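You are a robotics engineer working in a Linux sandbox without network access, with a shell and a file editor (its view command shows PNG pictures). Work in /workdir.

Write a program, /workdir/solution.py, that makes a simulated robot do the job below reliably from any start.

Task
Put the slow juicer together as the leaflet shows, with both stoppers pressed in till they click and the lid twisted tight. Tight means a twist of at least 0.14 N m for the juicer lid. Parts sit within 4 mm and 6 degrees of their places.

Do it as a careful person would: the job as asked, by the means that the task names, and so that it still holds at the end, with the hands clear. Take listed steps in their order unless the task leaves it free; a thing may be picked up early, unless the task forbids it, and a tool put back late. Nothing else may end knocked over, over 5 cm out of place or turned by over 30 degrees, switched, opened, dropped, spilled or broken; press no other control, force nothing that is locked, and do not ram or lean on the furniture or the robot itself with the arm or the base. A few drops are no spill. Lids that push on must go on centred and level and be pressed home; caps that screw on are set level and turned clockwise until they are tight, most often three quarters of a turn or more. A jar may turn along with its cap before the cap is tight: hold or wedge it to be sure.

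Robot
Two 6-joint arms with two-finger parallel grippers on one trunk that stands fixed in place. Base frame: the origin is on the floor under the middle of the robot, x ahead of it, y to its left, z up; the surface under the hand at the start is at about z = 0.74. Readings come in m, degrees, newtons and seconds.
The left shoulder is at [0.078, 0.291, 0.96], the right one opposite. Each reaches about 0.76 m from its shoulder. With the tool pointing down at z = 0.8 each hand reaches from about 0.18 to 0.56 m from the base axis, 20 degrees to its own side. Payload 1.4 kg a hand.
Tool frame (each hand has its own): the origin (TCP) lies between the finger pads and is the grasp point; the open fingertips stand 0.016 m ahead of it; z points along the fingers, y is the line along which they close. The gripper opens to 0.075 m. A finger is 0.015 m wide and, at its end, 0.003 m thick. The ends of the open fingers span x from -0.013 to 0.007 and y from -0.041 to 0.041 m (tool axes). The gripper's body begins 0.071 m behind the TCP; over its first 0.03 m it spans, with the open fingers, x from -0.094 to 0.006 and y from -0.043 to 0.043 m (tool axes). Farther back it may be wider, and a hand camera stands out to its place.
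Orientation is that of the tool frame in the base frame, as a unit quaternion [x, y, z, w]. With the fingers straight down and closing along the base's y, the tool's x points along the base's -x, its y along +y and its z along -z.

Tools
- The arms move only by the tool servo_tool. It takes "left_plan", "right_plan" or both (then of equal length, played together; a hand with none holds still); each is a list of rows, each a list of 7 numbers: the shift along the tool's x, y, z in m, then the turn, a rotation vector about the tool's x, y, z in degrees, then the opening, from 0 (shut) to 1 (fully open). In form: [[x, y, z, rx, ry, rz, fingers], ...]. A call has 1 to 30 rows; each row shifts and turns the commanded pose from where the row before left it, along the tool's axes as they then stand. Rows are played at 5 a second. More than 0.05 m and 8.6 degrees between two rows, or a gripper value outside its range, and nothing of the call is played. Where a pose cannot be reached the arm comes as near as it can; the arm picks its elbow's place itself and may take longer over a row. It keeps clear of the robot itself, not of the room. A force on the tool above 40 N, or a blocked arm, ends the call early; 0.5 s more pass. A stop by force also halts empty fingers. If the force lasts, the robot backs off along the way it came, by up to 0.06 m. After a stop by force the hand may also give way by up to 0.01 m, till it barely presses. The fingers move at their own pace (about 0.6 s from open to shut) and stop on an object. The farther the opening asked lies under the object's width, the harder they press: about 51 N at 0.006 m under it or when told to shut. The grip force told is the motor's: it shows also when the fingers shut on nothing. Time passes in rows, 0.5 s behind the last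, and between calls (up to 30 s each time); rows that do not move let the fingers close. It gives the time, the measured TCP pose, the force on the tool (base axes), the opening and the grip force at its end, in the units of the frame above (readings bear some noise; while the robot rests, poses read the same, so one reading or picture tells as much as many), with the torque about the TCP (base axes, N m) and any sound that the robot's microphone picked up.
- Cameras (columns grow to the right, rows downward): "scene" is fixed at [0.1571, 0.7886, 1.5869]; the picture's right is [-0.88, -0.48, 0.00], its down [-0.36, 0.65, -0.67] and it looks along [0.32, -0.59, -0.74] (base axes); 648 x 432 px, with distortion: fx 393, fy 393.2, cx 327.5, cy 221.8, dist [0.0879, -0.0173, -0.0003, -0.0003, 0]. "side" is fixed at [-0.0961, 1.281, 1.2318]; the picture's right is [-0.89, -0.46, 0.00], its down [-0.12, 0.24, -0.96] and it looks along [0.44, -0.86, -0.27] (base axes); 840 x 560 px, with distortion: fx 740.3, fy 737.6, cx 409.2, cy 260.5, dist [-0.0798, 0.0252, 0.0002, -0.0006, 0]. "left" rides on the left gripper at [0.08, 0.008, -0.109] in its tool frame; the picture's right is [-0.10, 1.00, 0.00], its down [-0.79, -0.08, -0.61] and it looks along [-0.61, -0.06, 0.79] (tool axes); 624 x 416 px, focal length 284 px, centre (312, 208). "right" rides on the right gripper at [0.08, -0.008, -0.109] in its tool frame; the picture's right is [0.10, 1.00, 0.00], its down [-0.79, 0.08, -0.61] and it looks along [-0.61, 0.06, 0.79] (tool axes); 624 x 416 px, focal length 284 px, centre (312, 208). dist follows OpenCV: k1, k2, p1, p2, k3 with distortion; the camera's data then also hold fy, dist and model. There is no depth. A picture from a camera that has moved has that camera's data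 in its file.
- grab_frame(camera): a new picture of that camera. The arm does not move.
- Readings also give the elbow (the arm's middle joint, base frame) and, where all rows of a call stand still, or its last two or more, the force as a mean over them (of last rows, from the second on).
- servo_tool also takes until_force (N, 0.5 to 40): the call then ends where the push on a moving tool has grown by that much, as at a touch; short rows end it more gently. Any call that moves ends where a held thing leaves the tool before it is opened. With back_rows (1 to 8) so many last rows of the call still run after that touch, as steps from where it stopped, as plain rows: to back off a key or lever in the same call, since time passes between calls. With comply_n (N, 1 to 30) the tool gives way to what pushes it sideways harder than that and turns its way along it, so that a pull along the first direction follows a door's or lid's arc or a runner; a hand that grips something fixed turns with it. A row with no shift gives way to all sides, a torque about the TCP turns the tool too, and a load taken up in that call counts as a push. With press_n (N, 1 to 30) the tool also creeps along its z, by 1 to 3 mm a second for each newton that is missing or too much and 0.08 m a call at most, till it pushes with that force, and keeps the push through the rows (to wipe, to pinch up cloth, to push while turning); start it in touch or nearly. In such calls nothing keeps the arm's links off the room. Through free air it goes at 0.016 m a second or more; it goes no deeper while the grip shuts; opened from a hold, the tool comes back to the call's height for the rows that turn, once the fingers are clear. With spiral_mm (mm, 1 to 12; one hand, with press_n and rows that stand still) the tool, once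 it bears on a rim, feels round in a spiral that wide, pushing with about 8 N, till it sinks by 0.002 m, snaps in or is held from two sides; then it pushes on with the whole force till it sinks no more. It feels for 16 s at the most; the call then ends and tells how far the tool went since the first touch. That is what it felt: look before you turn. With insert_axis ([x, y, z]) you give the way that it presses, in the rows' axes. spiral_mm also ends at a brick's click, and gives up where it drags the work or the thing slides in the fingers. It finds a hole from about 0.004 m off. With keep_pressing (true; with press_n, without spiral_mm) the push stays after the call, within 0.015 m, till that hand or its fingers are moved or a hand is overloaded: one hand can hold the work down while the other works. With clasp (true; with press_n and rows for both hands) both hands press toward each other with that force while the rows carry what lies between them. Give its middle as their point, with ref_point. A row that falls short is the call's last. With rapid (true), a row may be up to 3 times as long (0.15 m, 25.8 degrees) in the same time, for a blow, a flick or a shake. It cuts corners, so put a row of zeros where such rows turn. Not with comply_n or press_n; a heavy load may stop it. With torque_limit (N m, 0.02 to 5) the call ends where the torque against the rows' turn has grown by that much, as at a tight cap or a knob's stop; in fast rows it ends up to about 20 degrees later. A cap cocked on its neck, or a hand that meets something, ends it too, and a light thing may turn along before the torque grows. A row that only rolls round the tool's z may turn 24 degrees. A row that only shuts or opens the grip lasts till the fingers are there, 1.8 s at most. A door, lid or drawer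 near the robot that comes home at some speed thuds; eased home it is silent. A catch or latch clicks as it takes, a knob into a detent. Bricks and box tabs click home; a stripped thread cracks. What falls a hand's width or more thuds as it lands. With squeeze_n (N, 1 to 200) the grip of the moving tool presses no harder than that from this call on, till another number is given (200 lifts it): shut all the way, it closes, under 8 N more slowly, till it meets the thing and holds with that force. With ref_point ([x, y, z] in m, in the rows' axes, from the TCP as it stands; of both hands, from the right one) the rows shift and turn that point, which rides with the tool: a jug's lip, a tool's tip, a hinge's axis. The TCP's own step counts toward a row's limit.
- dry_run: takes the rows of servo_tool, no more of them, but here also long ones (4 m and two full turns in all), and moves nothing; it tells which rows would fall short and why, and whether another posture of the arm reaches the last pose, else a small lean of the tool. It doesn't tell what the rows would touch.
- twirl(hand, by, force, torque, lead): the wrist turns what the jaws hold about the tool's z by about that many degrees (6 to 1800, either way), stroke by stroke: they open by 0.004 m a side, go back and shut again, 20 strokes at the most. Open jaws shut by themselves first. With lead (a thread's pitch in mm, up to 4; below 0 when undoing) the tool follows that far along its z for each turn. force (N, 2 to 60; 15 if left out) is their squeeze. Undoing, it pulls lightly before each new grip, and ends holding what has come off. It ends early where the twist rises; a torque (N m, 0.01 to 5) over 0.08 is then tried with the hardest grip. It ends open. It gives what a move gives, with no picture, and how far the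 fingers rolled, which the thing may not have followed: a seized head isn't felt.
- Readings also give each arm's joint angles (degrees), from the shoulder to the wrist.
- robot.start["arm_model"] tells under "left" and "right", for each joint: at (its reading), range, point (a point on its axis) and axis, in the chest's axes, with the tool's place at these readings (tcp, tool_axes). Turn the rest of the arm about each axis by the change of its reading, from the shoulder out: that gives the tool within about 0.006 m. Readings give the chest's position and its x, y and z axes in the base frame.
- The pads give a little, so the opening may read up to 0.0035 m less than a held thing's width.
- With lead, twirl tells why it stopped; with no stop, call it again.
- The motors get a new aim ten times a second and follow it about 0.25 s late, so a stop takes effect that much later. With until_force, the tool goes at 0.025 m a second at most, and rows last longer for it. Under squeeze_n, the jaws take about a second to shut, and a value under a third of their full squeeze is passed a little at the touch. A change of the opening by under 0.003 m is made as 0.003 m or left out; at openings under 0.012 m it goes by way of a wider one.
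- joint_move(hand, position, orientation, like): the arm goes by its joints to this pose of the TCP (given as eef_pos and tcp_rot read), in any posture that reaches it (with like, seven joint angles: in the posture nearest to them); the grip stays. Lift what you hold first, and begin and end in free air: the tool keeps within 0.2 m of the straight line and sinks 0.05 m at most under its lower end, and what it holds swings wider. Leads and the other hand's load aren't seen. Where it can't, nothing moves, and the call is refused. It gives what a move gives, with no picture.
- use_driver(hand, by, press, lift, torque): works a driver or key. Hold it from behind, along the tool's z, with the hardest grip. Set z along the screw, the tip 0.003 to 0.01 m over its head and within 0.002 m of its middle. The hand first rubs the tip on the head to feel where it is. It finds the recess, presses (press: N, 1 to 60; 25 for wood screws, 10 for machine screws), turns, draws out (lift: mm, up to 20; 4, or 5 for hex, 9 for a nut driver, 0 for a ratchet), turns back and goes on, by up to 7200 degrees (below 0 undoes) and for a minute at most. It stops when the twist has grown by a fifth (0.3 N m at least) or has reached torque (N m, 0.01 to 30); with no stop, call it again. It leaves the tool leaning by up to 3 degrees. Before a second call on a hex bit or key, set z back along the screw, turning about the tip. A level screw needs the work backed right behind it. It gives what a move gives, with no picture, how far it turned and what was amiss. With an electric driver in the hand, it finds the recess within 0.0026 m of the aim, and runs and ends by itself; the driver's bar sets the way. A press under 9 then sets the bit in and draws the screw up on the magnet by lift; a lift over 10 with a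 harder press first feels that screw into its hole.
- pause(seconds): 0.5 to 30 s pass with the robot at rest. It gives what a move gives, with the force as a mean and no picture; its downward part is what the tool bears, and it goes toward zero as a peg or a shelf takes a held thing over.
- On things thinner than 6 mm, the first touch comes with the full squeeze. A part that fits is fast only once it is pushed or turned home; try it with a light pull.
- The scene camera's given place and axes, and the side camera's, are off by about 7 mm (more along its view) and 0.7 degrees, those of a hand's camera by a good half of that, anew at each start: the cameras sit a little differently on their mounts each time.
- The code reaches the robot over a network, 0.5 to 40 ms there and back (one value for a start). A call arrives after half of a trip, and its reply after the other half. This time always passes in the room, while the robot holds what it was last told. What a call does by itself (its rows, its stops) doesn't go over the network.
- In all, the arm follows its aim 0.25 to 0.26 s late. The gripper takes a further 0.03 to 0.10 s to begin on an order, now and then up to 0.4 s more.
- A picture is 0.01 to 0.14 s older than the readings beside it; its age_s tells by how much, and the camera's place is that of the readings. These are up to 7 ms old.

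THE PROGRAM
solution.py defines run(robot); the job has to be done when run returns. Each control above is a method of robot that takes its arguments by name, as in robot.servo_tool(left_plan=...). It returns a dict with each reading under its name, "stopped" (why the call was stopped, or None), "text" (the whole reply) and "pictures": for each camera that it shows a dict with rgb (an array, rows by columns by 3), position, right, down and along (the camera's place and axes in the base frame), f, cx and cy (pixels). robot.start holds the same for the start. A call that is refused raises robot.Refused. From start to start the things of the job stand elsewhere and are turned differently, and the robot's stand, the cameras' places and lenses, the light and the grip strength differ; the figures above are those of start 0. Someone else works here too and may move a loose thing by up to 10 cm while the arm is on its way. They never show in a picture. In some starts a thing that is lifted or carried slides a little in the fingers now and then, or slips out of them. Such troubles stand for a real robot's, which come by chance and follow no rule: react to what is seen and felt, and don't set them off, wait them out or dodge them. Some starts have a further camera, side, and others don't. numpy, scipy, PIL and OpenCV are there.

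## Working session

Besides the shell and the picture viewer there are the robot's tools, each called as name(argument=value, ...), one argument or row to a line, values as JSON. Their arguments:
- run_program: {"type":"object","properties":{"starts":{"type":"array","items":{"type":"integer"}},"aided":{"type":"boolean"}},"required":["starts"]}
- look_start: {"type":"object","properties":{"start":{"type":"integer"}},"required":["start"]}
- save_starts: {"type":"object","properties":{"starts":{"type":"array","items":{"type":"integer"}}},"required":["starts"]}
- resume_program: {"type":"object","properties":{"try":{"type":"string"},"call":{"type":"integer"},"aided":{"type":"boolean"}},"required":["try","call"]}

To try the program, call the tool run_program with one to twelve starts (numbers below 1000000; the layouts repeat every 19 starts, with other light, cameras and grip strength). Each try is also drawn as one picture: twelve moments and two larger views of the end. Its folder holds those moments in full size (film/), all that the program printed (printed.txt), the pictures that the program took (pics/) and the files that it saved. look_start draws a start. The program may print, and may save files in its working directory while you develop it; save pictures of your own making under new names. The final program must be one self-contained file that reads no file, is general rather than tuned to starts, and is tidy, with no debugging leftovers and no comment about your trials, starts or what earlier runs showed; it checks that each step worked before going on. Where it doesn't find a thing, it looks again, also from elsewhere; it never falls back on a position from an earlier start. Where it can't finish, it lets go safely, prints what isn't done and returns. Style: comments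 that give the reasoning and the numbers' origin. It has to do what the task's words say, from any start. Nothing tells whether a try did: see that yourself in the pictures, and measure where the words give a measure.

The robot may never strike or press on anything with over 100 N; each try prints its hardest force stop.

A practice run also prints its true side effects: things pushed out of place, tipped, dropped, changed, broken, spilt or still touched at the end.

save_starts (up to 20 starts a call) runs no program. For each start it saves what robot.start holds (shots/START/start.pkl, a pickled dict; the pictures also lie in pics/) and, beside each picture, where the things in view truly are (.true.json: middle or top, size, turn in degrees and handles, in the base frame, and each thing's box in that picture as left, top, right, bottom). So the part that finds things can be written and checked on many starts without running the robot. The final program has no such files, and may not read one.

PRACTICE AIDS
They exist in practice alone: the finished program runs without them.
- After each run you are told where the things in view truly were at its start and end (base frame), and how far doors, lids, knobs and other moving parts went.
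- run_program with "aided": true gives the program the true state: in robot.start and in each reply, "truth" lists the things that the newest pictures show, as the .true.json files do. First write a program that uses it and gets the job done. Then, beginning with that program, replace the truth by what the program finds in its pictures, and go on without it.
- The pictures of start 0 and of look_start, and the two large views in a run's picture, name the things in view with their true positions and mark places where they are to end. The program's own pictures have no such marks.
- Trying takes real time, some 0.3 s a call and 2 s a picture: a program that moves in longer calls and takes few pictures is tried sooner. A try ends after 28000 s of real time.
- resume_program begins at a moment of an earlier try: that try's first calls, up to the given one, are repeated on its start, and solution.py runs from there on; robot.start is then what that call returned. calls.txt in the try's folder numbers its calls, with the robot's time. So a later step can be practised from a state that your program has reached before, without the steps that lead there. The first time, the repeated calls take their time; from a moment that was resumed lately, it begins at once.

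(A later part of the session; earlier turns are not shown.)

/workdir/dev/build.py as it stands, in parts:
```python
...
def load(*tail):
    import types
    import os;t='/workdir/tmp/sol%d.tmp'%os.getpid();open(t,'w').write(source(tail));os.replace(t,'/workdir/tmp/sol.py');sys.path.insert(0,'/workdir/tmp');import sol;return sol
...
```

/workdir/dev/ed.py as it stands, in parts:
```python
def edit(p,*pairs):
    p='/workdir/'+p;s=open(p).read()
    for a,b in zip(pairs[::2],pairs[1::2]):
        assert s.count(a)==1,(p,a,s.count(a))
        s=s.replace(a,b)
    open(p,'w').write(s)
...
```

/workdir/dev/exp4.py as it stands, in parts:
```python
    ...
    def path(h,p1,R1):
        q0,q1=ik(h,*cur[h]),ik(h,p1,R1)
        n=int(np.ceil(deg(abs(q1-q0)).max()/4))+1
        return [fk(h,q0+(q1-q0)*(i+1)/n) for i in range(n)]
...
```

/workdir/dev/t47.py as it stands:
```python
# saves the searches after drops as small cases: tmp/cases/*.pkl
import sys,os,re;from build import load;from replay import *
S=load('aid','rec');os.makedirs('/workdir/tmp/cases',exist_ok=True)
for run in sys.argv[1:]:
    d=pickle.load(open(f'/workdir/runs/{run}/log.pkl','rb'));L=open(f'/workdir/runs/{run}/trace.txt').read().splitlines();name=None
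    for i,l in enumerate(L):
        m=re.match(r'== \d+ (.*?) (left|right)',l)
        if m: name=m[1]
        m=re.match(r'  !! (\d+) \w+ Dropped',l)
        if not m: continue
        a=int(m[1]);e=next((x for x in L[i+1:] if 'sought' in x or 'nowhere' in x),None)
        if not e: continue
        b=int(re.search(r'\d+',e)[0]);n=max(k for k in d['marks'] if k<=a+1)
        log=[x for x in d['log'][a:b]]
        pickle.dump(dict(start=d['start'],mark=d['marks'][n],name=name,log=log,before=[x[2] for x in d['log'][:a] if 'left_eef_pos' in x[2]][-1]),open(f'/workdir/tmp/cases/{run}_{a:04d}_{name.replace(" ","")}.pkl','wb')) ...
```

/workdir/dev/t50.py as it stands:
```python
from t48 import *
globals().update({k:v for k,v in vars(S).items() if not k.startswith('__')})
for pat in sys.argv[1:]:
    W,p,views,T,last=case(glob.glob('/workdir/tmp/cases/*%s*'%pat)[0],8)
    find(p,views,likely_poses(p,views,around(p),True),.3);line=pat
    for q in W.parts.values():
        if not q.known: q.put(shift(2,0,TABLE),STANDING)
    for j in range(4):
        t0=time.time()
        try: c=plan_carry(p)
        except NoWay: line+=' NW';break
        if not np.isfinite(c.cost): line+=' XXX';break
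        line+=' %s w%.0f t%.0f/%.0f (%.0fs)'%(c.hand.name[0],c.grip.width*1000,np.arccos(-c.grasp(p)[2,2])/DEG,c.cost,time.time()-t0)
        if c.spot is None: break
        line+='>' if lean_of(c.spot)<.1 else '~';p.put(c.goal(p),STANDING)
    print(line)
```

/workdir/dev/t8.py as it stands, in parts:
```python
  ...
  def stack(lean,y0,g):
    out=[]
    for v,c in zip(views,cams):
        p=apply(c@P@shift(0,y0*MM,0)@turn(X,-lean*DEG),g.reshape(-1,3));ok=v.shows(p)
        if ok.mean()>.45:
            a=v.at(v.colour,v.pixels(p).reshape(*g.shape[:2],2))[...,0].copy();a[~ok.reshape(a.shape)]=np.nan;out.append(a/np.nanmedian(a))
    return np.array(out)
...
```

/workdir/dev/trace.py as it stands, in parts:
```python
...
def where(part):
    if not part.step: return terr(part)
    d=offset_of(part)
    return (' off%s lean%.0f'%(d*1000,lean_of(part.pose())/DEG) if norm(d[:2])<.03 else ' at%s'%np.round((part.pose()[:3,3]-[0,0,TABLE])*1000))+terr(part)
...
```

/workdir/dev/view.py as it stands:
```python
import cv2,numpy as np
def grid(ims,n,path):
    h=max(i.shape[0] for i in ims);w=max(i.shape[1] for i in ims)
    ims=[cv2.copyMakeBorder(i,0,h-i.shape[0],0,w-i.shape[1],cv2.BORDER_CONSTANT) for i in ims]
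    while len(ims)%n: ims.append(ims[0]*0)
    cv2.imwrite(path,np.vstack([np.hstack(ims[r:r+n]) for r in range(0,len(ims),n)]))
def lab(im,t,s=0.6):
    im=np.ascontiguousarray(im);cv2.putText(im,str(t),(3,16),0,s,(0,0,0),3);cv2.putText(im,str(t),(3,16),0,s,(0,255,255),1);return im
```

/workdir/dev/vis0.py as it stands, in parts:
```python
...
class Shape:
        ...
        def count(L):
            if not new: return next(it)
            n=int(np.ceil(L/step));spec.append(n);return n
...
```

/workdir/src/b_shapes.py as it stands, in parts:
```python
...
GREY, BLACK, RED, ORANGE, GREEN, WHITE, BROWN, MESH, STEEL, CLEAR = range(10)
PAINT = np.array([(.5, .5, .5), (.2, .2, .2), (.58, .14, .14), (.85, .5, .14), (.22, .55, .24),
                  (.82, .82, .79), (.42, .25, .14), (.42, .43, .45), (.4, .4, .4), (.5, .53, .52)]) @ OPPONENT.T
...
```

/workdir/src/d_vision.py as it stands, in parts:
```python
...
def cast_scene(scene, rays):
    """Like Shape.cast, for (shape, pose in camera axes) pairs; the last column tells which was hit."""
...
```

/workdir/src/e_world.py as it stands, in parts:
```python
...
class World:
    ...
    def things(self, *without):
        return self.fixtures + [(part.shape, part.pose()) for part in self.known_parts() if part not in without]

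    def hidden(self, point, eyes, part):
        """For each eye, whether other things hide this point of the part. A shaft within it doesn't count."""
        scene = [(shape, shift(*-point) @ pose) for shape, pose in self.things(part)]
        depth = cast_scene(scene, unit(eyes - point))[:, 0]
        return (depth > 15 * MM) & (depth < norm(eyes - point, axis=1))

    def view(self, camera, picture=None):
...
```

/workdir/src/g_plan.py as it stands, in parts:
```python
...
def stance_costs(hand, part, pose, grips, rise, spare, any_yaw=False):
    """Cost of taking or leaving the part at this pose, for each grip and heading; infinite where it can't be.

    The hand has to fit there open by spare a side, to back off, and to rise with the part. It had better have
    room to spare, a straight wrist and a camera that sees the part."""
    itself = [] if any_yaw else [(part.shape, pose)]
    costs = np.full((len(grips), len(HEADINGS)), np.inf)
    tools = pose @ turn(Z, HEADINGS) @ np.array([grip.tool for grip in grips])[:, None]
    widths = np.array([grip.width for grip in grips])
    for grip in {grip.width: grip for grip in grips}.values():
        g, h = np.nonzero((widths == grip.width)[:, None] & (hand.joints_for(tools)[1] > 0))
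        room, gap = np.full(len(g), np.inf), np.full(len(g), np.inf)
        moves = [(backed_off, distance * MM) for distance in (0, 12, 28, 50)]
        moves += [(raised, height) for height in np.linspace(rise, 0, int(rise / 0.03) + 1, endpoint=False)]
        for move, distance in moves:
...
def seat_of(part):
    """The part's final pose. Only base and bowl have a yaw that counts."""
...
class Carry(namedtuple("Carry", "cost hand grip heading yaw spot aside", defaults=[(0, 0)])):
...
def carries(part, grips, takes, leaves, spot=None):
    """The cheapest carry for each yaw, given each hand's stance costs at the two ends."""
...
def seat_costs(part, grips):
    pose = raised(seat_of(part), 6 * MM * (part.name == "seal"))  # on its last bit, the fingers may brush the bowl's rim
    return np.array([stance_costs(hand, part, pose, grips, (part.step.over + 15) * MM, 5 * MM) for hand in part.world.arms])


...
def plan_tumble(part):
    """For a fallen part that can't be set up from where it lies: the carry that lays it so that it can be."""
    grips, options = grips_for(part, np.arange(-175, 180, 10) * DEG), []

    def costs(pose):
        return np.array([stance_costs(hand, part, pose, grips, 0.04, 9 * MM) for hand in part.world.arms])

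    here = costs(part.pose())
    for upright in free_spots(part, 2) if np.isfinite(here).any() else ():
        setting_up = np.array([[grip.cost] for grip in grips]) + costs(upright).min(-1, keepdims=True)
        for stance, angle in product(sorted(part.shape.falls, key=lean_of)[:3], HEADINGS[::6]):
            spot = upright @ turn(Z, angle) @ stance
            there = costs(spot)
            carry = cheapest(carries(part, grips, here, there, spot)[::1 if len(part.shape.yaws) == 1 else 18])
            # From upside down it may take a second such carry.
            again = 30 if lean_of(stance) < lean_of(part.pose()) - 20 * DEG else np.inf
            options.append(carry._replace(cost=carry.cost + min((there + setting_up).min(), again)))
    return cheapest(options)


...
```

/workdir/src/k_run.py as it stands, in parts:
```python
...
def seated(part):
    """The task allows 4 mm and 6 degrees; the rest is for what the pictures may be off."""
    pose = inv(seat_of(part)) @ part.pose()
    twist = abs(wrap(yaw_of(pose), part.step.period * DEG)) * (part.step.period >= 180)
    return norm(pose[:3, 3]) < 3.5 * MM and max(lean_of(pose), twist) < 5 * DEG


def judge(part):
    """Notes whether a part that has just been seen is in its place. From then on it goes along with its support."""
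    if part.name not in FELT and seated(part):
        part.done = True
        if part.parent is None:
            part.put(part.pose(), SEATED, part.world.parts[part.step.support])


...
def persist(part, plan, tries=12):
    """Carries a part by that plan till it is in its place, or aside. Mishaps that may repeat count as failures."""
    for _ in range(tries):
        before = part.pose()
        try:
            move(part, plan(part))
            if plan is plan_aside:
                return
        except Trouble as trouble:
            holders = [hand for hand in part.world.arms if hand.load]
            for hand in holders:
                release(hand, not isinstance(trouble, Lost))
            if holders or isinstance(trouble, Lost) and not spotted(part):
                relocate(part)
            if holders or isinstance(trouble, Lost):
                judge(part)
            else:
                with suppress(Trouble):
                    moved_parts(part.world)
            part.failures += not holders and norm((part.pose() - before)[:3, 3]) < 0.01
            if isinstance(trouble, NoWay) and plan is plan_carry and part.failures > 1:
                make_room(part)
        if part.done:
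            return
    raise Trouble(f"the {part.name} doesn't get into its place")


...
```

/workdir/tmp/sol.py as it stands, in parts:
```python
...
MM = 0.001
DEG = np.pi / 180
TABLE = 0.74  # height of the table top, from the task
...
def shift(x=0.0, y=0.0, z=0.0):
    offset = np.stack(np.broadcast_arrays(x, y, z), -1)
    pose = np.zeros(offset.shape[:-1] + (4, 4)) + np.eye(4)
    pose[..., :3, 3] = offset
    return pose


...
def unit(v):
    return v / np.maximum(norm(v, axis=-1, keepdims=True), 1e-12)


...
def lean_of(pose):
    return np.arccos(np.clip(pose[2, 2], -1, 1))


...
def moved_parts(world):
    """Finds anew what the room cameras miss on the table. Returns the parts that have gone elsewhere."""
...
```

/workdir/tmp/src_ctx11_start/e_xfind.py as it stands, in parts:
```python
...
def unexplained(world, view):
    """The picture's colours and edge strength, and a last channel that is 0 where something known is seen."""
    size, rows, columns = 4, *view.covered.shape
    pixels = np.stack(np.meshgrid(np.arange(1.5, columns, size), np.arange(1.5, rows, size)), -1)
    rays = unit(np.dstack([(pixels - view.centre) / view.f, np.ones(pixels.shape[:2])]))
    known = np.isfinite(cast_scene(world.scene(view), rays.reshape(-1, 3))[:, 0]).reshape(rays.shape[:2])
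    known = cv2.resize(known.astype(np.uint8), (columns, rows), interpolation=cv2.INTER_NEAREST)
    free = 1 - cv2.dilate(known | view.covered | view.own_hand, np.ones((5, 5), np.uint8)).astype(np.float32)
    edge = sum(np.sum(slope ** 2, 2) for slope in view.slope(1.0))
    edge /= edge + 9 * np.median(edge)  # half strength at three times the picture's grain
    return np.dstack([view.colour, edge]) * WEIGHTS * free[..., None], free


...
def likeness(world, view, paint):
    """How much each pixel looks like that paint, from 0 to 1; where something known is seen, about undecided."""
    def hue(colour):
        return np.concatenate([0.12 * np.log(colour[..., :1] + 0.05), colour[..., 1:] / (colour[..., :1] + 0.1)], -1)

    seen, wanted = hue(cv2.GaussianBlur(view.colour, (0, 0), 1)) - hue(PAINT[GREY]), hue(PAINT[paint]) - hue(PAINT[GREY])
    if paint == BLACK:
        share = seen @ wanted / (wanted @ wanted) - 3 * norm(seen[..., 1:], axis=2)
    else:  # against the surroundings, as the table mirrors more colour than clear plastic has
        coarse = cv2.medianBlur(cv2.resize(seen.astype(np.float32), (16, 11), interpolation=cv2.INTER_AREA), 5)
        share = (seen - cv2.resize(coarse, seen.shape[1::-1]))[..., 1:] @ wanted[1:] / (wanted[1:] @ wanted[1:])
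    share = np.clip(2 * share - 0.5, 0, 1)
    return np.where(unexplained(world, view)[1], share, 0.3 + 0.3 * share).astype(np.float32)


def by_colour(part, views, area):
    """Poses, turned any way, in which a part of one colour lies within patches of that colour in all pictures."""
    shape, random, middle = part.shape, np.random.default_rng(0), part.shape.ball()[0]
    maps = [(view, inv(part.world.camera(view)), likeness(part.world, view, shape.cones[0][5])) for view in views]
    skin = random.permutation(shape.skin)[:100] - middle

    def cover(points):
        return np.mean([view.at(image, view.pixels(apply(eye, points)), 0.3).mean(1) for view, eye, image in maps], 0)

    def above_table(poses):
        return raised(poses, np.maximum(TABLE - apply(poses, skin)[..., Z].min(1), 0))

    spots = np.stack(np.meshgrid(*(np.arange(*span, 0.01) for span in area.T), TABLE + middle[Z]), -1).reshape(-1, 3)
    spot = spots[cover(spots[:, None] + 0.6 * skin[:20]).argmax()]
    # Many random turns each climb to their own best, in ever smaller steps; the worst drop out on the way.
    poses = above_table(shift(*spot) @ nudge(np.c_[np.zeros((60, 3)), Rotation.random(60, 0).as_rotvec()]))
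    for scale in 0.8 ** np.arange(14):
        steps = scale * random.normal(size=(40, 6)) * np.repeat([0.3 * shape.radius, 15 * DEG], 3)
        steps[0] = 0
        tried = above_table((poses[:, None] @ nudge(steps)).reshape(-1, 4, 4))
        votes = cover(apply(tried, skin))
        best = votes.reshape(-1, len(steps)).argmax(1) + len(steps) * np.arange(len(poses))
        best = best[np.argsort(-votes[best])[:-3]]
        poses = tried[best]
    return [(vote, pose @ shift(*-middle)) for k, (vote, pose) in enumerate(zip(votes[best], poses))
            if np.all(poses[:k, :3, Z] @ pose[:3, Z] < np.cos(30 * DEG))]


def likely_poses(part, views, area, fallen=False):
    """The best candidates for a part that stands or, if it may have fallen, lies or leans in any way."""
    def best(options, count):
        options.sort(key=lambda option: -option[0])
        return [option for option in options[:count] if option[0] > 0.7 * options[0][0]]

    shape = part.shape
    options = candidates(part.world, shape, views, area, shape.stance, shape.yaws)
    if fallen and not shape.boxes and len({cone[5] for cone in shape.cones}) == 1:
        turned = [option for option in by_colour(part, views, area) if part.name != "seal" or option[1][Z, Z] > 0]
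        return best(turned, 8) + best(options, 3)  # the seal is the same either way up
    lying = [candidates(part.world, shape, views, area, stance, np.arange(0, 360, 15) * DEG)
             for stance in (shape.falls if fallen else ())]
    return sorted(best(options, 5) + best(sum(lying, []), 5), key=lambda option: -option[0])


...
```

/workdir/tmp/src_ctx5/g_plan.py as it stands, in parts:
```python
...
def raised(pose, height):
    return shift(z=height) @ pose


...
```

```bash
cd /workdir && cp -r src tmp/src_ctx12_start && python3 - <<'E'
import sys;sys.path.insert(0,'dev')
from ed import *
edit('src/g_plan.py',
'''    """For a fallen part that can't be set up from where it lies: the carry that lays it so that it can be."""''',
'''    """For a fallen part that the usual tilts can't set up: a carry that can, or that lays it so that one can."""''',
'''        setting_up = np.array([[grip.cost] for grip in grips]) + costs(upright).min(-1, keepdims=True)
''','''        standing = costs(upright)
        options += carries(part, grips, here, standing, upright)
        setting_up = np.array([[grip.cost] for grip in grips]) + standing.min(-1, keepdims=True)
''',
'''            options.append(carry._replace(cost=carry.cost + min((there + setting_up).min(), again)))''',
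'''            options.append(carry._replace(cost=carry.cost + min((there + setting_up).min(), again) + 20))''',
'''    itself = [] if any_yaw else [(part.shape, pose)]
''','''    if part.name == "seal" and pose[Z, 3] > TABLE + 0.1:  # on its last bit, the fingers may brush the bowl's rim
        pose = raised(pose, 6 * MM)
    itself = [] if any_yaw else [(part.shape, pose)]
''',
'''    pose = raised(seat_of(part), 6 * MM * (part.name == "seal"))  # on its last bit, the fingers may brush the bowl's rim
    return np.array([stance_costs(hand, part, pose, grips, (part.step.over + 15) * MM, 5 * MM) for hand in part.world.arms])
''','''    rise = (part.step.over + 15) * MM
    return np.array([stance_costs(hand, part, seat_of(part), grips, rise, 5 * MM) for hand in part.world.arms])
''')
edit('src/e_xfind.py',
'''        turned = [option for option in by_colour(part, views, area) if part.name != "seal" or option[1][Z, Z] > 0]
        return best(turned, 8) + best(options, 3)  # the seal is the same either way up
''','''        # The seal is the same either way up, so its top is taken to be the side that faces up and toward the robot.
        turned = [(vote, pose) for vote, pose in by_colour(part, views, area)
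                  if part.name != "seal" or pose[:3, Z] @ ([0, 0, 2] - pose[:3, 3]) > 0]
        return best(turned, 8) + best(options, 3)
''')
edit('src/k_run.py',
'''    return norm(pose[:3, 3]) < 3.5 * MM and max(lean_of(pose), twist) < 5 * DEG
''','''    # The auger comes to lie right on the seal, so a seal that isn't quite down is worth another push or two.
    proud = part.name == "seal" and pose[Z, 3] > (1.2 + 0.5 * part.failures) * MM
    return norm(pose[:3, 3]) < 3.5 * MM and max(lean_of(pose), twist) < 5 * DEG and not proud
''',
'''            if holders or isinstance(trouble, Lost):
                judge(part)
            else:
                with suppress(Trouble):
                    moved_parts(part.world)
            part.failures += not holders and norm((part.pose() - before)[:3, 3]) < 0.01
''','''            elif not isinstance(trouble, Lost):
                with suppress(Trouble):
                    moved_parts(part.world)
            part.failures += not holders and norm((part.pose() - before)[:3, 3]) < 0.01
            judge(part)
''')
E
cd dev && export OMP_NUM_THREADS=1 && timeout 300 python3 t47.py 041_start134 041_start136 041_start145 && ls ../tmp/cases | wc -l && ls ../tmp/cases | tr '\n' ' ' && timeout 500 python3 t50.py 041_start134 041_start136 041_start145; cat t48.py
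```

```text
041_start134 142 158 pulp cup
041_start134 347 362 seal
041_start136 196 212 sieve
041_start145 52 68 pulp cup
45
034_start11_0087_juicecup.pkl 034_start11_0377_juicestopper.pkl 034_start14_0207_cage.pkl 034_start14_0274_screen.pkl 034_start14_0376_pulpstopper.pkl 034_start14_0796_hopper.pkl 034_start14_0858_pusher.pkl 034_start4_0052_pulpcup.pkl 034_start4_0230_seal.pkl 034_start4_0297_cage.pkl 034_start4_0368_screen.pkl 034_start4_0471_auger.pkl 034_start4_0893_hopper.pkl 034_start4_0955_pusher.pkl 034_start7_0082_juicecup.pkl 034_start7_0380_cage.pkl 034_start7_0492_screen.pkl 034_start7_0725_hopper.pkl 034_start7_0788_pusher.pkl 036_start17_0053_pulpcup.pkl 036_start17_0355_auger.pkl 036_start17_0446_pulpstopper.pkl 036_start18_0053_pulpcup.pkl 036_start18_0111_juicecup.pkl 036_start18_0613_screen.pkl 036_start18_0677_auger.pkl 036_start18_0949_pusher.pkl 036_start2_0053_pulpcup.pkl 036_start2_0108_juicecup.pkl 036_start2_0172_sieve.pkl 036_start2_0464_auger.pkl 036_start2_0617_pulpstopper.pkl 036_start2_0719_juicestopper.pkl 036_start2_0907_hopper.pkl 036_start4_0053_pulpcup.pkl 036_start4_0144_juicecup.pkl 036_start4_0203_sieve.pkl 036_start4_0399_auger.pkl 036_start4_0488_pulpstopper.pkl 036_start4_0701_juicestopper.pkl 036_start4_0863_pusher.pkl 041_start134_0142_pulpcup.pkl 041_start134_0347_seal.pkl 041_start136_0196_sieve.pkl 041_start145_0052_pulpcup.pkl 041_start134 l w56 t30/1 (4s)
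041_start136 r w58 t19/5 (7s)> l w58 t25/1 (1s)
041_start145 l w54 t52/36 (78s)~ l w56 t38/6 (39s)> l w56 t35/2 (4s)
# the search after a drop, on saved cases.  usage: t48.py pattern [nviews] [-v]
import sys,time,glob;from build import load;from replay import *
S=load('aid','rec');np.set_printoptions(precision=2,suppress=True,linewidth=170)
def case(f,count=8):
    d=pickle.load(open(f,'rb'));m=d['mark']
    W=S.World(Fake(d['start']));W.table=m['table'];W.state=m['state'];W.covariance=m['cov'];by={**W.parts,**{a.name:a for a in W.arms},None:None}
    for k,x in m['parts'].items(): vars(W.parts[k]).update(x,parent=by[x['parent']])
    for a in W.arms: x=m['arms'][a.name];vars(a).update(x,load=None);a.read(d['before'])
    part=W.parts[d['name']];part.known=False;views=[];T=None;last=part.pose()
    for n,k,r in d['log']:
        if len(views)>=count: break
        if 'left_eef_pos' in r:
            for h in W.arms: h.read(r)
        ts=[t for t in r.get('truth') or [] if S.NAMES.get(t['name'])==part.name or 'stopper' in t['name'] and 'stopper' in part.name]
        others=[S.apply(p.pose(),p.shape.ball()[0]) for p in W.known_parts() if 'stopper' in p.name]
        ts=[t for t in ts if 'stopper' not in t['name'] or all(np.linalg.norm(o-t['centre'])>.012 for o in others)]
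        if ts: T=ts[0]
        for c,p in r['pictures'].items():
            p=dict(p,rgb=cv2.imdecode(p['rgb'],1));v=W.view(c,p);v.rgb=p['rgb'];W.study(v);views.append(v)
    b=next(t for t in d['start']['truth'] if t['name']=='juicer base')
    return W,part,views,T,last
def err(part,pose,T): return T and '%s lean %.0f/%s'%(np.round((S.apply(pose,part.shape.ball()[0])-T['centre'])*1000).astype(int),S.lean_of(pose)/S.DEG,T['tilt'])
if __name__=='__main__':
  for f in sorted(glob.glob('/workdir/tmp/cases/*%s*'%sys.argv[1])):
    W,part,views,T,last=case(f,int(sys.argv[2]) if len(sys.argv)>2 else 8);t0=time.time()
    opts=S.likely_poses(part,views,S.around(part),True);t1=time.time()
    if '-v' in sys.argv:
        for o in opts:
            st=(W.state.copy(),W.covariance.copy());ok=S.find(part,views,[o],.1)
            fits=[W.fit_part(v,part) for v in views]
            print('    %.2f'%o[0],err(part,o[1],T),'->',err(part,part.pose(),T),'Q%.2f'%getattr(part,'quality',0),' '.join('%.2f/%d'%(f.quality,f.support) for f in fits));W.state,W.covariance=st;part.known=False
    ok=S.find(part,views,opts,.2)
    print(f[19:-4],ok,err(part,part.pose(),T),'Q%.2f'%getattr(part,'quality',0),len(opts),'opts %.0f+%.0f s'%(t1-t0,time.time()-t1),flush=True)
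```

```bash
cd /workdir/dev && export OMP_NUM_THREADS=1 && timeout 500 python3 t50.py 041_start134_0347; grep -n "marks\|def mark" -r /workdir/dev/*.py | head; cat /workdir/dev/build.py; python3 - <<'E'
import pickle
d=pickle.load(open('/workdir/runs/041_start134/log.pkl','rb'));print(sorted(d['marks']))
d=pickle.load(open('/workdir/runs/041_start145/log.pkl','rb'));print(sorted(d['marks']))
E
```

```text
041_start134_0347 r w24 t27/7 (18s)> l w24 t25/3 (1s)
/workdir/dev/build.py:7:            r,n=t.split('@');d=pickle.load(open(f'/workdir/runs/{r}/log.pkl','rb'));n=int(n);m=d['marks'][n];m['call']=n
/workdir/dev/rec.py:5:        s.Refused=getattr(robot,'Refused',KeyError);s.say=say;s.robot=robot;s.start=robot.start;s.log=[];s.truth=robot.start.get('truth');s.n=0;s.pic=0;s.marks={}
/workdir/dev/rec.py:18:    def save(s,**more): pickle.dump(dict(start=s.start,log=s.log,marks=s.marks,**more),open('log.pkl','wb'))
/workdir/dev/rec.py:36:def mark(rec,W):
/workdir/dev/rec.py:38:    rec.marks[rec.n]=dict(state=W.state.copy(),cov=W.covariance.copy(),table=W.table,
/workdir/dev/replay.py:30:    d=pickle.load(open(f'/workdir/runs/{run}/log.pkl','rb'));n=max(k for k in d['marks'] if k<call);m=d['marks'][n]
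/workdir/dev/replay.py:42:    d=pickle.load(open(f'/workdir/runs/{run}/log.pkl','rb'));n=max(k for k in d['marks'] if k<call);m=d['marks'][n]
/workdir/dev/t20.py:11:            if max(k for k in d['marks'] if k<int(w[1]))!=n0: continue
/workdir/dev/t34.py:6:    ms=sorted(d['marks']);calls=[i+1 for i,e in enumerate(d['log']) if e[2]['pictures']]
/workdir/dev/t42.py:3:print(sorted(d['marks']))
import sys,glob
def source(tail=None):
    s=''.join(open(f).read() for f in sorted(glob.glob('/workdir/src/?_*.py')))
    for t in (tail or []):
        if '@' in t:
            import pickle,zlib,base64
            r,n=t.split('@');d=pickle.load(open(f'/workdir/runs/{r}/log.pkl','rb'));n=int(n);m=d['marks'][n];m['call']=n
            last=[e[2] for e in d['log'][:n] if 'left_eef_pos' in e[2]]
            m['start']={**d['start'],**(last[-1] if last else {}),'pictures':{k:None for k in d['start']['pictures']}};m['truth']=m['start'].get('truth')
            s+='\nMARK=%r\n'%base64.b64encode(zlib.compress(pickle.dumps(m)))
        else: s+='\n'+open(f'/workdir/dev/{t}.py').read()
    return s
def load(*tail):
    import types
    import os;t='/workdir/tmp/sol%d.tmp'%os.getpid();open(t,'w').write(source(tail));os.replace(t,'/workdir/tmp/sol.py');sys.path.insert(0,'/workdir/tmp');import sol;return sol
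if __name__=='__main__':
    open('/workdir/solution.py','w').write(source(sys.argv[1:]).rstrip()+'\n');print(len(source(sys.argv[1:]).splitlines()),'lines')
[38, 68, 129, 186, 214, 271, 333]
[38, 68, 137, 165, 198, 234, 272, 304, 342, 373, 405, 470, 531]
```

```bash
cd /workdir && cat dev/trace.py && python3 dev/build.py aid rec trace 041_start134@333
```

```text
# development tail: records everything and prints a compact trace
import traceback
REC=None;OUT=[]
def say(*a): OUT.append(' '.join(str(x) for x in a))
def terr(part):
    if not REC.truth or part.name=='leaflet': return ''
    t,tb=true_of(REC,part),true_of(REC,part.world.base)
    if not(t and tb): return ''
    e=apply(part.pose(),[0,0,part.shape.height/2])-apply(part.world.base.pose(),[0,0,.0785])-(np.array(t['centre'])-tb['centre'])
    return ' err%s foot%.0f tilt%s'%(np.round(e*1000).astype(int),(t['foot_top_z'][0]-TABLE)*1000,t['tilt'])
def where(part):
    if not part.step: return terr(part)
    d=offset_of(part)
    return (' off%s lean%.0f'%(d*1000,lean_of(part.pose())/DEG) if norm(d[:2])<.03 else ' at%s'%np.round((part.pose()[:3,3]-[0,0,TABLE])*1000))+terr(part)
def spy(name,after=None,before=None):
    f=globals()[name]
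    def g(*a,**k):
        if before: before(*a,**k)
        try: r=f(*a,**k)
        except Trouble as e:
            if not getattr(e,'told',0): say('  !!',REC.n,name,type(e).__name__,e);e.told=1
            raise
        if after: after(r,*a,*k.values())
        return r
    globals()[name]=g
    for k_,v in FINISH.items():
        if v is f: FINISH[k_]=g
_fit=World.fit_part
def fit_part(s,view,part,loose=0,shaded=False):
    f=_fit(s,view,part,loose,shaded);part.last='q%.2f n%d j%.0f L%d%s'%(f.quality,f.support,getattr(f,'jar',-1),loose,'S'*shaded);return f
World.fit_part=fit_part
spy('plan_carry',lambda c,p:say('==',REC.n,p.name,c.hand.name,'tilt%.0f cost%.1f'%(np.arccos(-c.grip.tool[2,2])/DEG,c.cost),'' if c.spot is None else 'via %s'%(c.spot[:2,3]*1000)))
spy('confirm',lambda r,h,p:say('    look',REC.n,p.last,where(p),'gap%.1f'%(h.gap*1000)))
spy('inspect',lambda r,h,p:say('    seen',REC.n,p.last,where(p)))
spy('confirm_held',lambda r,h,p:say('    held',REC.n,p.last,where(p),'gap%.1f'%(h.gap*1000)))
spy('descend',lambda r,p,c,rest:say('  descend',REC.n,r,'aside',np.array(c.aside)*1000,'F',c.hand.force.round(0)))
spy('relocate',lambda r,p:say('  relocated',REC.n,p.name,where(p)))
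spy('spotted',lambda r,p:say('  spotted',REC.n,p.name,r,p.missed,where(p)))
spy('check_table')
spy('seek',lambda r,p,*a:say('  sought',REC.n,p.name,where(p),'lean%.0f'%(lean_of(p.pose())/DEG)))
spy('move',lambda r,p,c:say('  moved',REC.n,p.name,p.done))
spy('persist',None,lambda p,*a:mark(REC,p.world))
spy('bring_within_reach',None,lambda w:mark(REC,w))
spy('plan_aside',lambda c,p:say('==',REC.n,p.name,c.hand.name,'aside cost%.1f'%c.cost,c.spot[:2,3]*1000))
spy('plan_draw',lambda d,w:say('==',REC.n,'draw side',d.side,d.way,len(d.moves)-1,[p.name for p in d.in_way],'over%.0f'%(overreach(w,w.base.pose())*1000)))
spy('pull',lambda r,b,d:say('  pulled',REC.n,b.pose()[:2,3]*1000,'%.0f'%(yaw_of(b.pose())/DEG),'over%.0f'%(overreach(b.world,b.pose())*1000),REC.truth and [true_of(REC,b)[k] for k in('centre','yaw')]))
for n_ in('push_seal_home','click_stopper','key_auger','tighten_lid'): spy(n_,lambda r,p,c:say('  finished',REC.n,r,where(p),'F',c.hand.force.round(0),'T',c.hand.torque*10))
for n_ in('take','bring','let_go','survey','plan_way_out'): spy(n_)
_run=run
def brief():
    """one line for the console"""
    s=[]
    for l in OUT:
        w=l.split()
        if s and w[0]=='!!' and s[-1].endswith(' '.join(w[4:])[:60]+']') and s[-1].startswith('['+w[1]): continue
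        if w[0]=='spotted': s.append('(%s%s)'%(w[2][:3],'+' if 'True' in w else '-'))
        elif w[0]=='!!': s.append('[%s %s]'%(w[1],' '.join(w[4:])[:60]))
        elif w[0]=='descend' and w[2]=='False': s.append('x')
        elif w[0]=='moved': s.append(''.join(x[:3] for x in w[2:-1])+('' if w[-1]=='True' else '?'))
        elif w[0] in('sought','CRASH','pulled'): s.append('<%s>'%' '.join(w[:4]))
    return ' '.join(s)
def run(robot):
    global REC
    REC=Rec(robot,say);t0=time.time()
    try:
        if 'MARK' in globals(): resumed(restore(REC))
        else: _run(REC)
    except Trouble as e: say('END',e)
    except Exception: say('CRASH',traceback.format_exc()[-900:]);print(OUT[-1][-500:])
    REC.save();open('trace.txt','w').write('\n'.join(OUT)+'\n')
    print(brief());print(verdict(),'| calls',REC.n,'real %.0f cpu %.0f'%(time.time()-t0,time.process_time()))
def resumed(W):
    if not W.parts['pulp cup'].done: bring_within_reach(W)
    for n in STEPS:
        if not W.parts[n].done: persist(W.parts[n],plan_carry)
def verdict():
    """the end by the truth: parts that are off their seats"""
    T={}
    for r in [REC.start]+[e[2] for e in REC.log]:
        seen=r.get('truth') or [];st=[t for t in seen if 'stopper' in t['name']]
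        for t in seen:
            if t['name'] in NAMES: T[NAMES[t['name']]]=t
        if len(st)==2: T['s']=st
    if 'base' not in T: return ''
    b=T['base'];B=shift(b['centre'][0],b['centre'][1],TABLE)@turn(Z,b['yaw']*DEG);out=[]
    mid={'pulp cup':(-98.6,55),'juice cup':(98.6,55),'sieve':(98.6,96),'bowl':(0,154),'seal':(0,133),'cage':(0,162),'screen':(0,168),'auger':(0,181),'lid':(0,227.3),'hopper':(0,287),'pusher':(0,279)}
    items=[(n,T[n],m) for n,m in mid.items() if n in T]+[('stopper',t,(79.9*np.sign(apply(inv(B),t['centre'])[0]),156)) for t in T.get('s',[])]
    for n,t,(x,z) in items:
        e=apply(inv(B),t['centre'])*1000-[x,0,z];yaw=wrap((t['yaw']-b['yaw'])*DEG,np.pi*(2 if n=='bowl' else 1))/DEG if n in('bowl','cage') else 0
        if norm(e)>2.8 or t['tilt']>3 or abs(yaw)>3.5: out.append('%s%s t%s y%.0f'%(n,e,t['tilt'],yaw))
    return 'OFF '+'; '.join(out[:3]) if out else 'all seated'
2354 lines
```

resume_program(
  try="041_start134",
  call=333,
  aided=true,
)

```text
start 134: the program ran to its end; ended at 612 s after 82 calls; force stops 0; side effects: none; picture: runs/042_start134/film.png
truly, at the start (base frame, m): juicer base middle [0.55, 0.101, 0.818], turned 5.0 degrees; juice cup middle [0.422, -0.285, 0.783], turned -109.0 degrees; pulp cup middle [0.383, 0.234, 0.783], turned 15.0 degrees; cup sieve middle [0.35, 0.155, 0.752], turned -90.0 degrees; juicer bowl middle [0.602, 0.351, 0.769], turned -140.0 degrees; shaft seal middle [0.329, -0.094, 0.744], turned -48.0 degrees; wiper cage middle [0.407, 0.432, 0.773], turned -82.0 degrees; juicing screen middle [0.414, 0.619, 0.779], turned 107.0 degrees; auger middle [0.42, -0.039, 0.784], turned -65.0 degrees; hopper middle [0.631, -0.296, 0.762], turned 136.0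 degrees; pusher middle [0.418, -0.127, 0.788], turned -78.0 degrees; spout stopper middle [0.351, 0.094, 0.75], turned -50.0 degrees; spout stopper middle [0.336, -0.148, 0.75], turned 129.0 degrees; juicer lid middle [0.622, -0.065, 0.792], turned -91.0 degrees
truly, at the end (base frame, m): juicer base middle [0.513, 0.103, 0.818], turned 3.0 degrees; juice cup middle [0.611, 0.108, 0.795], turned -95.0 degrees; pulp cup middle [0.415, 0.097, 0.795], turned 9.0 degrees; cup sieve middle [0.61, 0.108, 0.836], turned -81.0 degrees; juicer bowl middle [0.513, 0.103, 0.894], turned 2.0 degrees; shaft seal middle [0.386, 0.071, 0.76], turned -8.0 degrees; wiper cage middle [0.407, 0.432, 0.773], turned -82.0 degrees; juicing screen middle [0.414, 0.619, 0.779], turned 107.0 degrees; auger middle [0.42, -0.039, 0.784], turned -65.0 degrees; hopper middle [0.631, -0.296, 0.762], turned 136.0 degrees; pusher middle [0.418, -0.127, 0.788], turned -78.0 degrees; spout stopper middle [0.329, 0.055, 0.75], turned -51.0 degrees; spout stopper middle [0.336, -0.148, 0.75], turned 129.0 degrees; juicer lid middle [0.622, -0.065, 0.792], turned -91.0 degrees
[347 a part has slipped out of the fingers] [415 the seal is nowhere to be seen]
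OFF seal[-128.5  -25.3 -113. ] t163 y0; cage[ -88.6  334.1 -129. ] t0 y-85; screen[ -71.9  520.5 -129. ] t0 y0 | calls 415 real 136 cpu 38
```

```bash
cd /workdir && cat runs/042_start134/trace.txt | cut -c1-170; cat dev/pics.py; python3 - <<'E'
import pickle
d=pickle.load(open('/workdir/runs/042_start134/log.pkl','rb'));print(len(d['log']),[(i+1,list(e[2]['pictures'])) for i,e in enumerate(d['log']) if e[2].get('pictures')], d['marks'].keys())
E
```

```text
== 333 seal left tilt25 cost3.0 
    look 335 q0.70 n66 j2 L1  at[320. -91.   0.] err[-2  0 -2] foot0 tilt0 gap42.9
    look 339 q0.67 n74 j2 L1  at[320. -91.   0.] err[-2  0 -2] foot0 tilt0 gap42.9
    look 342 q0.58 n77 j1 L1  at[320. -91.   0.] err[-2  0 -2] foot0 tilt0 gap42.9
    held 346 q0.56 n46 j2 L1  at[319. -91.  36.] err[-3  0 -1] foot36 tilt0 gap25.6
   [347] stopped in row 9 (left hand): the held thing left the tool; the commanded pose is now the  
  !! 347 bring Dropped a part has slipped out of the fingers
  !! 415 seek Trouble the seal is nowhere to be seen
END the seal is nowhere to be seen
import sys,pickle,cv2,numpy as np;sys.path.insert(0,'dev')
from view import *
d=pickle.load(open(f'runs/{sys.argv[1]}/log.pkl','rb'));ims=[]
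crop=eval(sys.argv[4]) if len(sys.argv)>4 else (0,624,0,416,1)
for i,(n,k,r) in enumerate(d['log'],1):
    if r['pictures'] and i in eval(sys.argv[2]):
        for c,p in r['pictures'].items():
            im=cv2.imdecode(p['rgb'],1)[:,:,::-1]
            if c in('left','right'): im=im[crop[2]:crop[3],crop[0]:crop[1]][::-1,::-1]
            ims.append(lab(cv2.resize(im,None,fx=crop[4],fy=crop[4],interpolation=cv2.INTER_CUBIC),f'{i} {c}'))
grid(ims,int(sys.argv[3]),'tmp/a.png');print(len(ims))
415 [(335, ['left']), (336, ['scene']), (337, ['side']), (339, ['left']), (342, ['left']), (346, ['left']), (350, ['left']), (352, ['left']), (354, ['left']), (356, ['left']), (357, ['scene']), (358, ['side']), (360, ['left']), (362, ['left']), (364, ['scene']), (365, ['side']), (367, ['left']), (369, ['left']), (371, ['left']), (373, ['left']), (375, ['left']), (377, ['left']), (379, ['left']), (381, ['left']), (384, ['right']), (386, ['right']), (388, ['right']), (390, ['right']), (392, ['right']), (394, ['right']), (396, ['right']), (398, ['right']), (401, ['left']), (403, ['left']), (405, ['left']), (407, ['left']), (409, ['left']), (411, ['left']), (413, ['left']), (415, ['left'])] dict_keys([333])
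```

```bash
cd /workdir && python3 dev/pics.py 042_start134 "[350,352,354,356,360,362,367,369,401,403,405,407,409,411,413,415]" 4 "(0,624,0,416,0.7)"
```

```text
16
```

View /workdir/tmp/a.png

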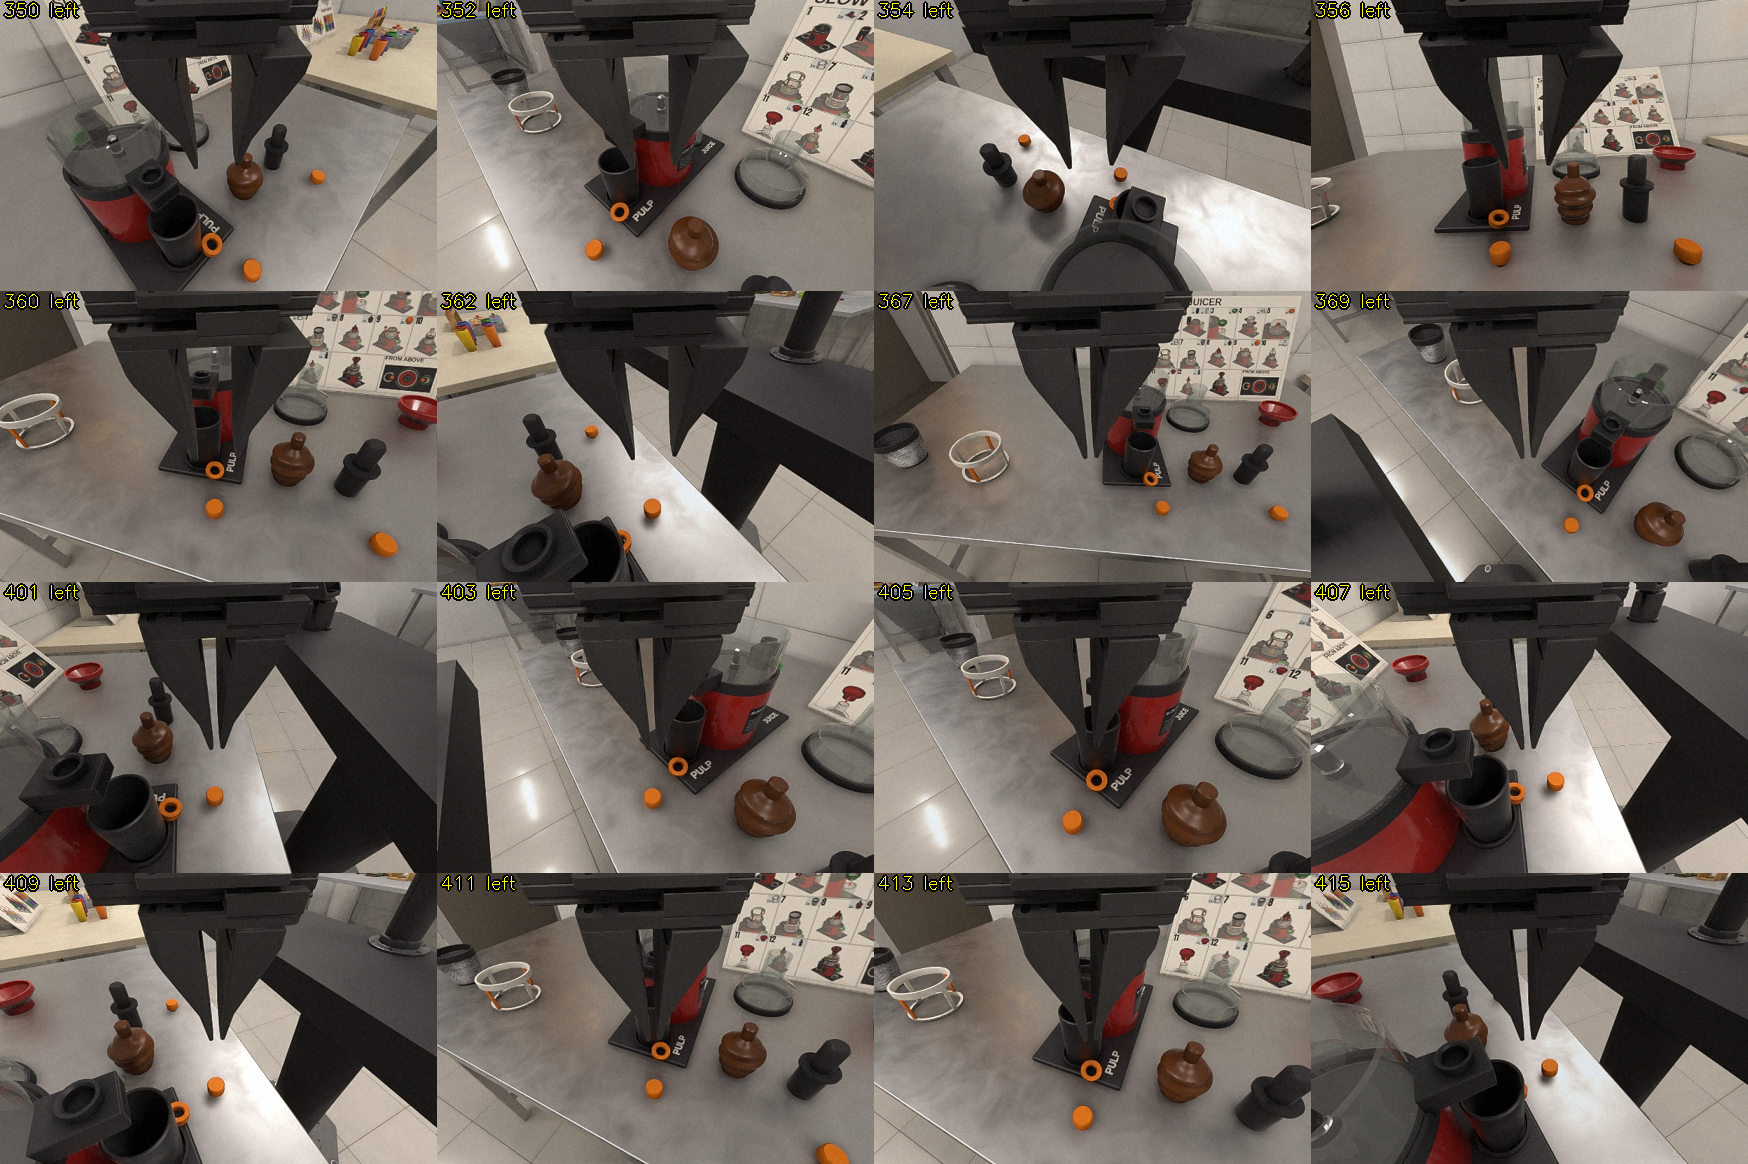

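```bash
cd /workdir/dev && export OMP_NUM_THREADS=1 && timeout 300 python3 t47.py 042_start134 && timeout 500 python3 t48.py 042_start134 8 -v
```

```text
042_start134 347 415 seal
    0.51 [-66 -11  -6] lean 90/163 -> [-64 -12 -10] lean 81/163 Q0.29 0.35/18 0.27/6 0.00/0 0.36/23 0.00/0 0.00/0 0.39/20 0.34/11
    0.13 [-11  -2 -16] lean 0/163 -> [ -9  -2 -16] lean 0/163 Q0.15 0.00/0 0.02/16 0.00/0 0.00/17 0.00/0 0.00/0 0.04/17 0.74/17
042_start134_0347_seal True [-64 -12  -9] lean 84/163 Q0.29 2 opts 1+1 s
```

```bash
cd /workdir/dev && export OMP_NUM_THREADS=1 && (timeout 1500 python3 t48.py "" > ../tmp/base48.txt 2>&1 &) ; sleep 20; cd /workdir; grep -n "def cast_scene" -A16 src/d_vision.py; grep -n "unexplained" src/*.py; cat src/a_math.py | sed -n 1,112p
```

```text
66:def cast_scene(scene, rays):
67-    """Like Shape.cast, for (shape, pose in camera axes) pairs; the last column tells which was hit."""
68-    hits = np.tile([np.inf, GREY, 0, -1, -1], (len(rays), 1))
69-    for k, (shape, pose) in enumerate(scene):
70-        middle, radius = shape.ball()
71-        middle = apply(pose, middle)
72-        i = np.flatnonzero(middle @ middle - (rays @ middle) ** 2 < radius ** 2)
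73-        if len(i):
74-            own = shape.cast(inv(pose)[:3, 3], rays[i] @ pose[:3, :3])
75-            nearer = own[:, 0] < hits[i, 0]
76-            hits[i[nearer], :4], hits[i[nearer], 4] = own[nearer], k
77-    return hits
78-
79-
80-class Edges:
81-    """Points on a thing's edges, with the direction and the colour step that the picture should show."""
82-
src/e_xfind.py:11:def unexplained(world, view):
src/e_xfind.py:58:        features, free = unexplained(world, view)
src/e_xfind.py:98:    return np.where(unexplained(world, view)[1], share, 0.3 + 0.3 * share).astype(np.float32)
"""Puts the slow juicer together in the leaflet's order."""
from collections import namedtuple
from contextlib import suppress
from functools import cached_property, lru_cache
from itertools import chain, product

import cv2
import numpy as np
from numpy.linalg import inv, norm
from scipy.sparse.csgraph import dijkstra
from scipy.spatial import cKDTree
from scipy.spatial.distance import cdist
from scipy.spatial.transform import Rotation

MM = 0.001
DEG = np.pi / 180
TABLE = 0.74  # height of the table top, from the task
X, Y, Z = 0, 1, 2


class Trouble(Exception):
    """A step didn't come out as it should."""


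class Lost(Trouble):
    """A part isn't where it is thought to be."""


class Dropped(Lost):
    """A part has left the fingers."""


class NoWay(Trouble):
    """An arm can't get somewhere; it hasn't moved."""


# ---------------------------------------------------------------------------
# Poses are 4 x 4 matrices. All helpers also take stacks of them.
# ---------------------------------------------------------------------------

def shift(x=0.0, y=0.0, z=0.0):
    offset = np.stack(np.broadcast_arrays(x, y, z), -1)
    pose = np.zeros(offset.shape[:-1] + (4, 4)) + np.eye(4)
    pose[..., :3, 3] = offset
    return pose


def turn(axis, angle):
    pose = np.zeros(np.shape(angle) + (4, 4)) + np.eye(4)
    i, j = (axis + 1) % 3, (axis + 2) % 3
    pose[..., i, i] = pose[..., j, j] = np.cos(angle)
    pose[..., j, i], pose[..., i, j] = np.sin(angle), -np.sin(angle)
    return pose


def frame(axes, origin):
    pose = shift(*origin)
    pose[:3, :3] = Rotation.from_matrix(axes).as_matrix()
    return pose


def nudge(step):
    """The pose for six numbers: a shift and a rotation vector."""
    pose = shift(*np.moveaxis(step[..., :3], -1, 0))
    pose[..., :3, :3] = Rotation.from_rotvec(np.array(step[..., 3:])).as_matrix()
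    return pose


def step_between(a, b):
    """The six numbers that lead from pose a to pose b, in a's axes."""
    pose = inv(a) @ b
    return np.concatenate([pose[..., :3, 3], Rotation.from_matrix(pose[..., :3, :3]).as_rotvec()], -1)


def between(a, b, shares):
    return a @ nudge(np.multiply.outer(shares, step_between(a, b)))


def apply(pose, points):
    moved = np.asarray(points) @ np.swapaxes(pose[..., :3, :3], -1, -2)
    return moved + (pose[..., :3, 3] if np.ndim(points) == 1 else pose[..., None, :3, 3])


def unit(v):
    return v / np.maximum(norm(v, axis=-1, keepdims=True), 1e-12)


def wrap(angle, period=2 * np.pi):
    return (angle + period / 2) % period - period / 2


def yaw_of(pose):
    return np.arctan2(pose[1, 0] - pose[0, 1], pose[0, 0] + pose[1, 1])


def lean_of(pose):
    return np.arccos(np.clip(pose[2, 2], -1, 1))


def footprint(points):
    return cv2.convexHull(np.float32(points[:, :2]))


def spread(across, up, lean, yaw):
    """Standard deviations of a pose, given in mm and degrees."""
    return np.array([across * MM, across * MM, up * MM, lean * DEG, lean * DEG, yaw * DEG])


def tool_at(x, y, z, heading, tilt):
    """A tool pose with the fingers closing level, tilted from straight down toward the heading."""
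    return shift(x, y, z) @ turn(Z, heading) @ turn(Y, np.pi - tilt)
```

```bash
cd /workdir && python3 - <<'E'
import sys;sys.path.insert(0,'dev')
from ed import *
edit('src/e_xfind.py',
'''def unexplained(world, view):
    """The picture's colours and edge strength, and a last channel that is 0 where something known is seen."""
    size, rows, columns = 4, *view.covered.shape
''','''def explained(world, view, paints=range(len(PAINT))):
    """The pixels that show the robot, or a known thing in one of these paints."""
    size, rows, columns = 4, *view.covered.shape
''',
'''    known = np.isfinite(cast_scene(world.scene(view), rays.reshape(-1, 3))[:, 0]).reshape(rays.shape[:2])
''','''    depth, paint, *_ = cast_scene(world.scene(view), rays.reshape(-1, 3)).T
    known = (np.isfinite(depth) & np.isin(paint, paints)).reshape(rays.shape[:2])
''',
'''    free = 1 - cv2.dilate(known | view.covered | view.own_hand, np.ones((5, 5), np.uint8)).astype(np.float32)
''','''    return cv2.dilate(known | view.covered | view.own_hand, np.ones((5, 5), np.uint8)) > 0


def unexplained(world, view):
    """The picture's colours and edge strength where it shows nothing known, and an image that is 1 there."""
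    free = np.float32(~explained(world, view))
''',
'''    """How much each pixel looks like that paint, from 0 to 1; where something known is seen, about undecided."""''',
'''    """How much each pixel looks like that paint, from 0 to 1."""''',
'''    return np.where(unexplained(world, view)[1], share, 0.3 + 0.3 * share).astype(np.float32)
''','''    # A known thing may hide the part, and one of a similar paint tells nothing either way.
    similar = explained(world, view, (BLACK, MESH) if paint == BLACK else (RED, ORANGE, BROWN))
    return np.select([similar, explained(world, view)], [0.3 + 0.2 * share, 0.3 + 0.7 * share], share).astype(np.float32)
''',
'''    spots = np.stack(np.meshgrid(*(np.arange(*span, 0.01) for span in area.T), TABLE + middle[Z]), -1).reshape(-1, 3)
''','''    # It may lie on the table or on top of another thing.
    spots = np.stack(np.meshgrid(*(np.arange(*span, 0.01) for span in area.T), TABLE), -1).reshape(-1, 3)
    overhead = np.array([*area.mean(0), 10])
    tops = overhead + unit(spots - overhead) * part.world.depth(overhead, spots, part)[:, None]
    spots = np.vstack([spots, tops[np.isfinite(tops[:, Z])]]) + middle
''')
edit('src/e_world.py',
'''    def hidden(self, point, eyes, part):
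        """For each eye, whether other things hide this point of the part. A shaft within it doesn't count."""
        scene = [(shape, shift(*-point) @ pose) for shape, pose in self.things(part)]
        depth = cast_scene(scene, unit(eyes - point))[:, 0]
''','''    def depth(self, point, targets, without):
        """How far it is from a point, toward each target, to the first thing but this one."""
        scene = [(shape, shift(*-point) @ pose) for shape, pose in self.things(without)]
        return cast_scene(scene, unit(targets - point))[:, 0]

    def hidden(self, point, eyes, part):
        """For each eye, whether other things hide this point of the part. A shaft within it doesn't count."""
        depth = self.depth(point, eyes, part)
''')
E
sleep 200; cat tmp/base48.txt | wc -l; cd dev;  export OMP_NUM_THREADS=1; timeout 300 python3 t48.py 042_start134 8 -v
```

```text
44
    0.78 [-7  4 -1] lean 41/163 -> [-8  4  0] lean 21/163 Q0.60 0.76/41 0.80/29 0.00/0 0.68/39 0.54/15 0.57/16 0.77/40 0.74/20
    0.13 [-11  -2 -16] lean 0/163 -> [ -9  -2 -16] lean 0/163 Q0.15 0.00/0 0.02/16 0.00/0 0.00/17 0.00/0 0.00/0 0.04/17 0.74/17
042_start134_0347_seal True [-8  4  0] lean 22/163 Q0.60 2 opts 2+1 s
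```

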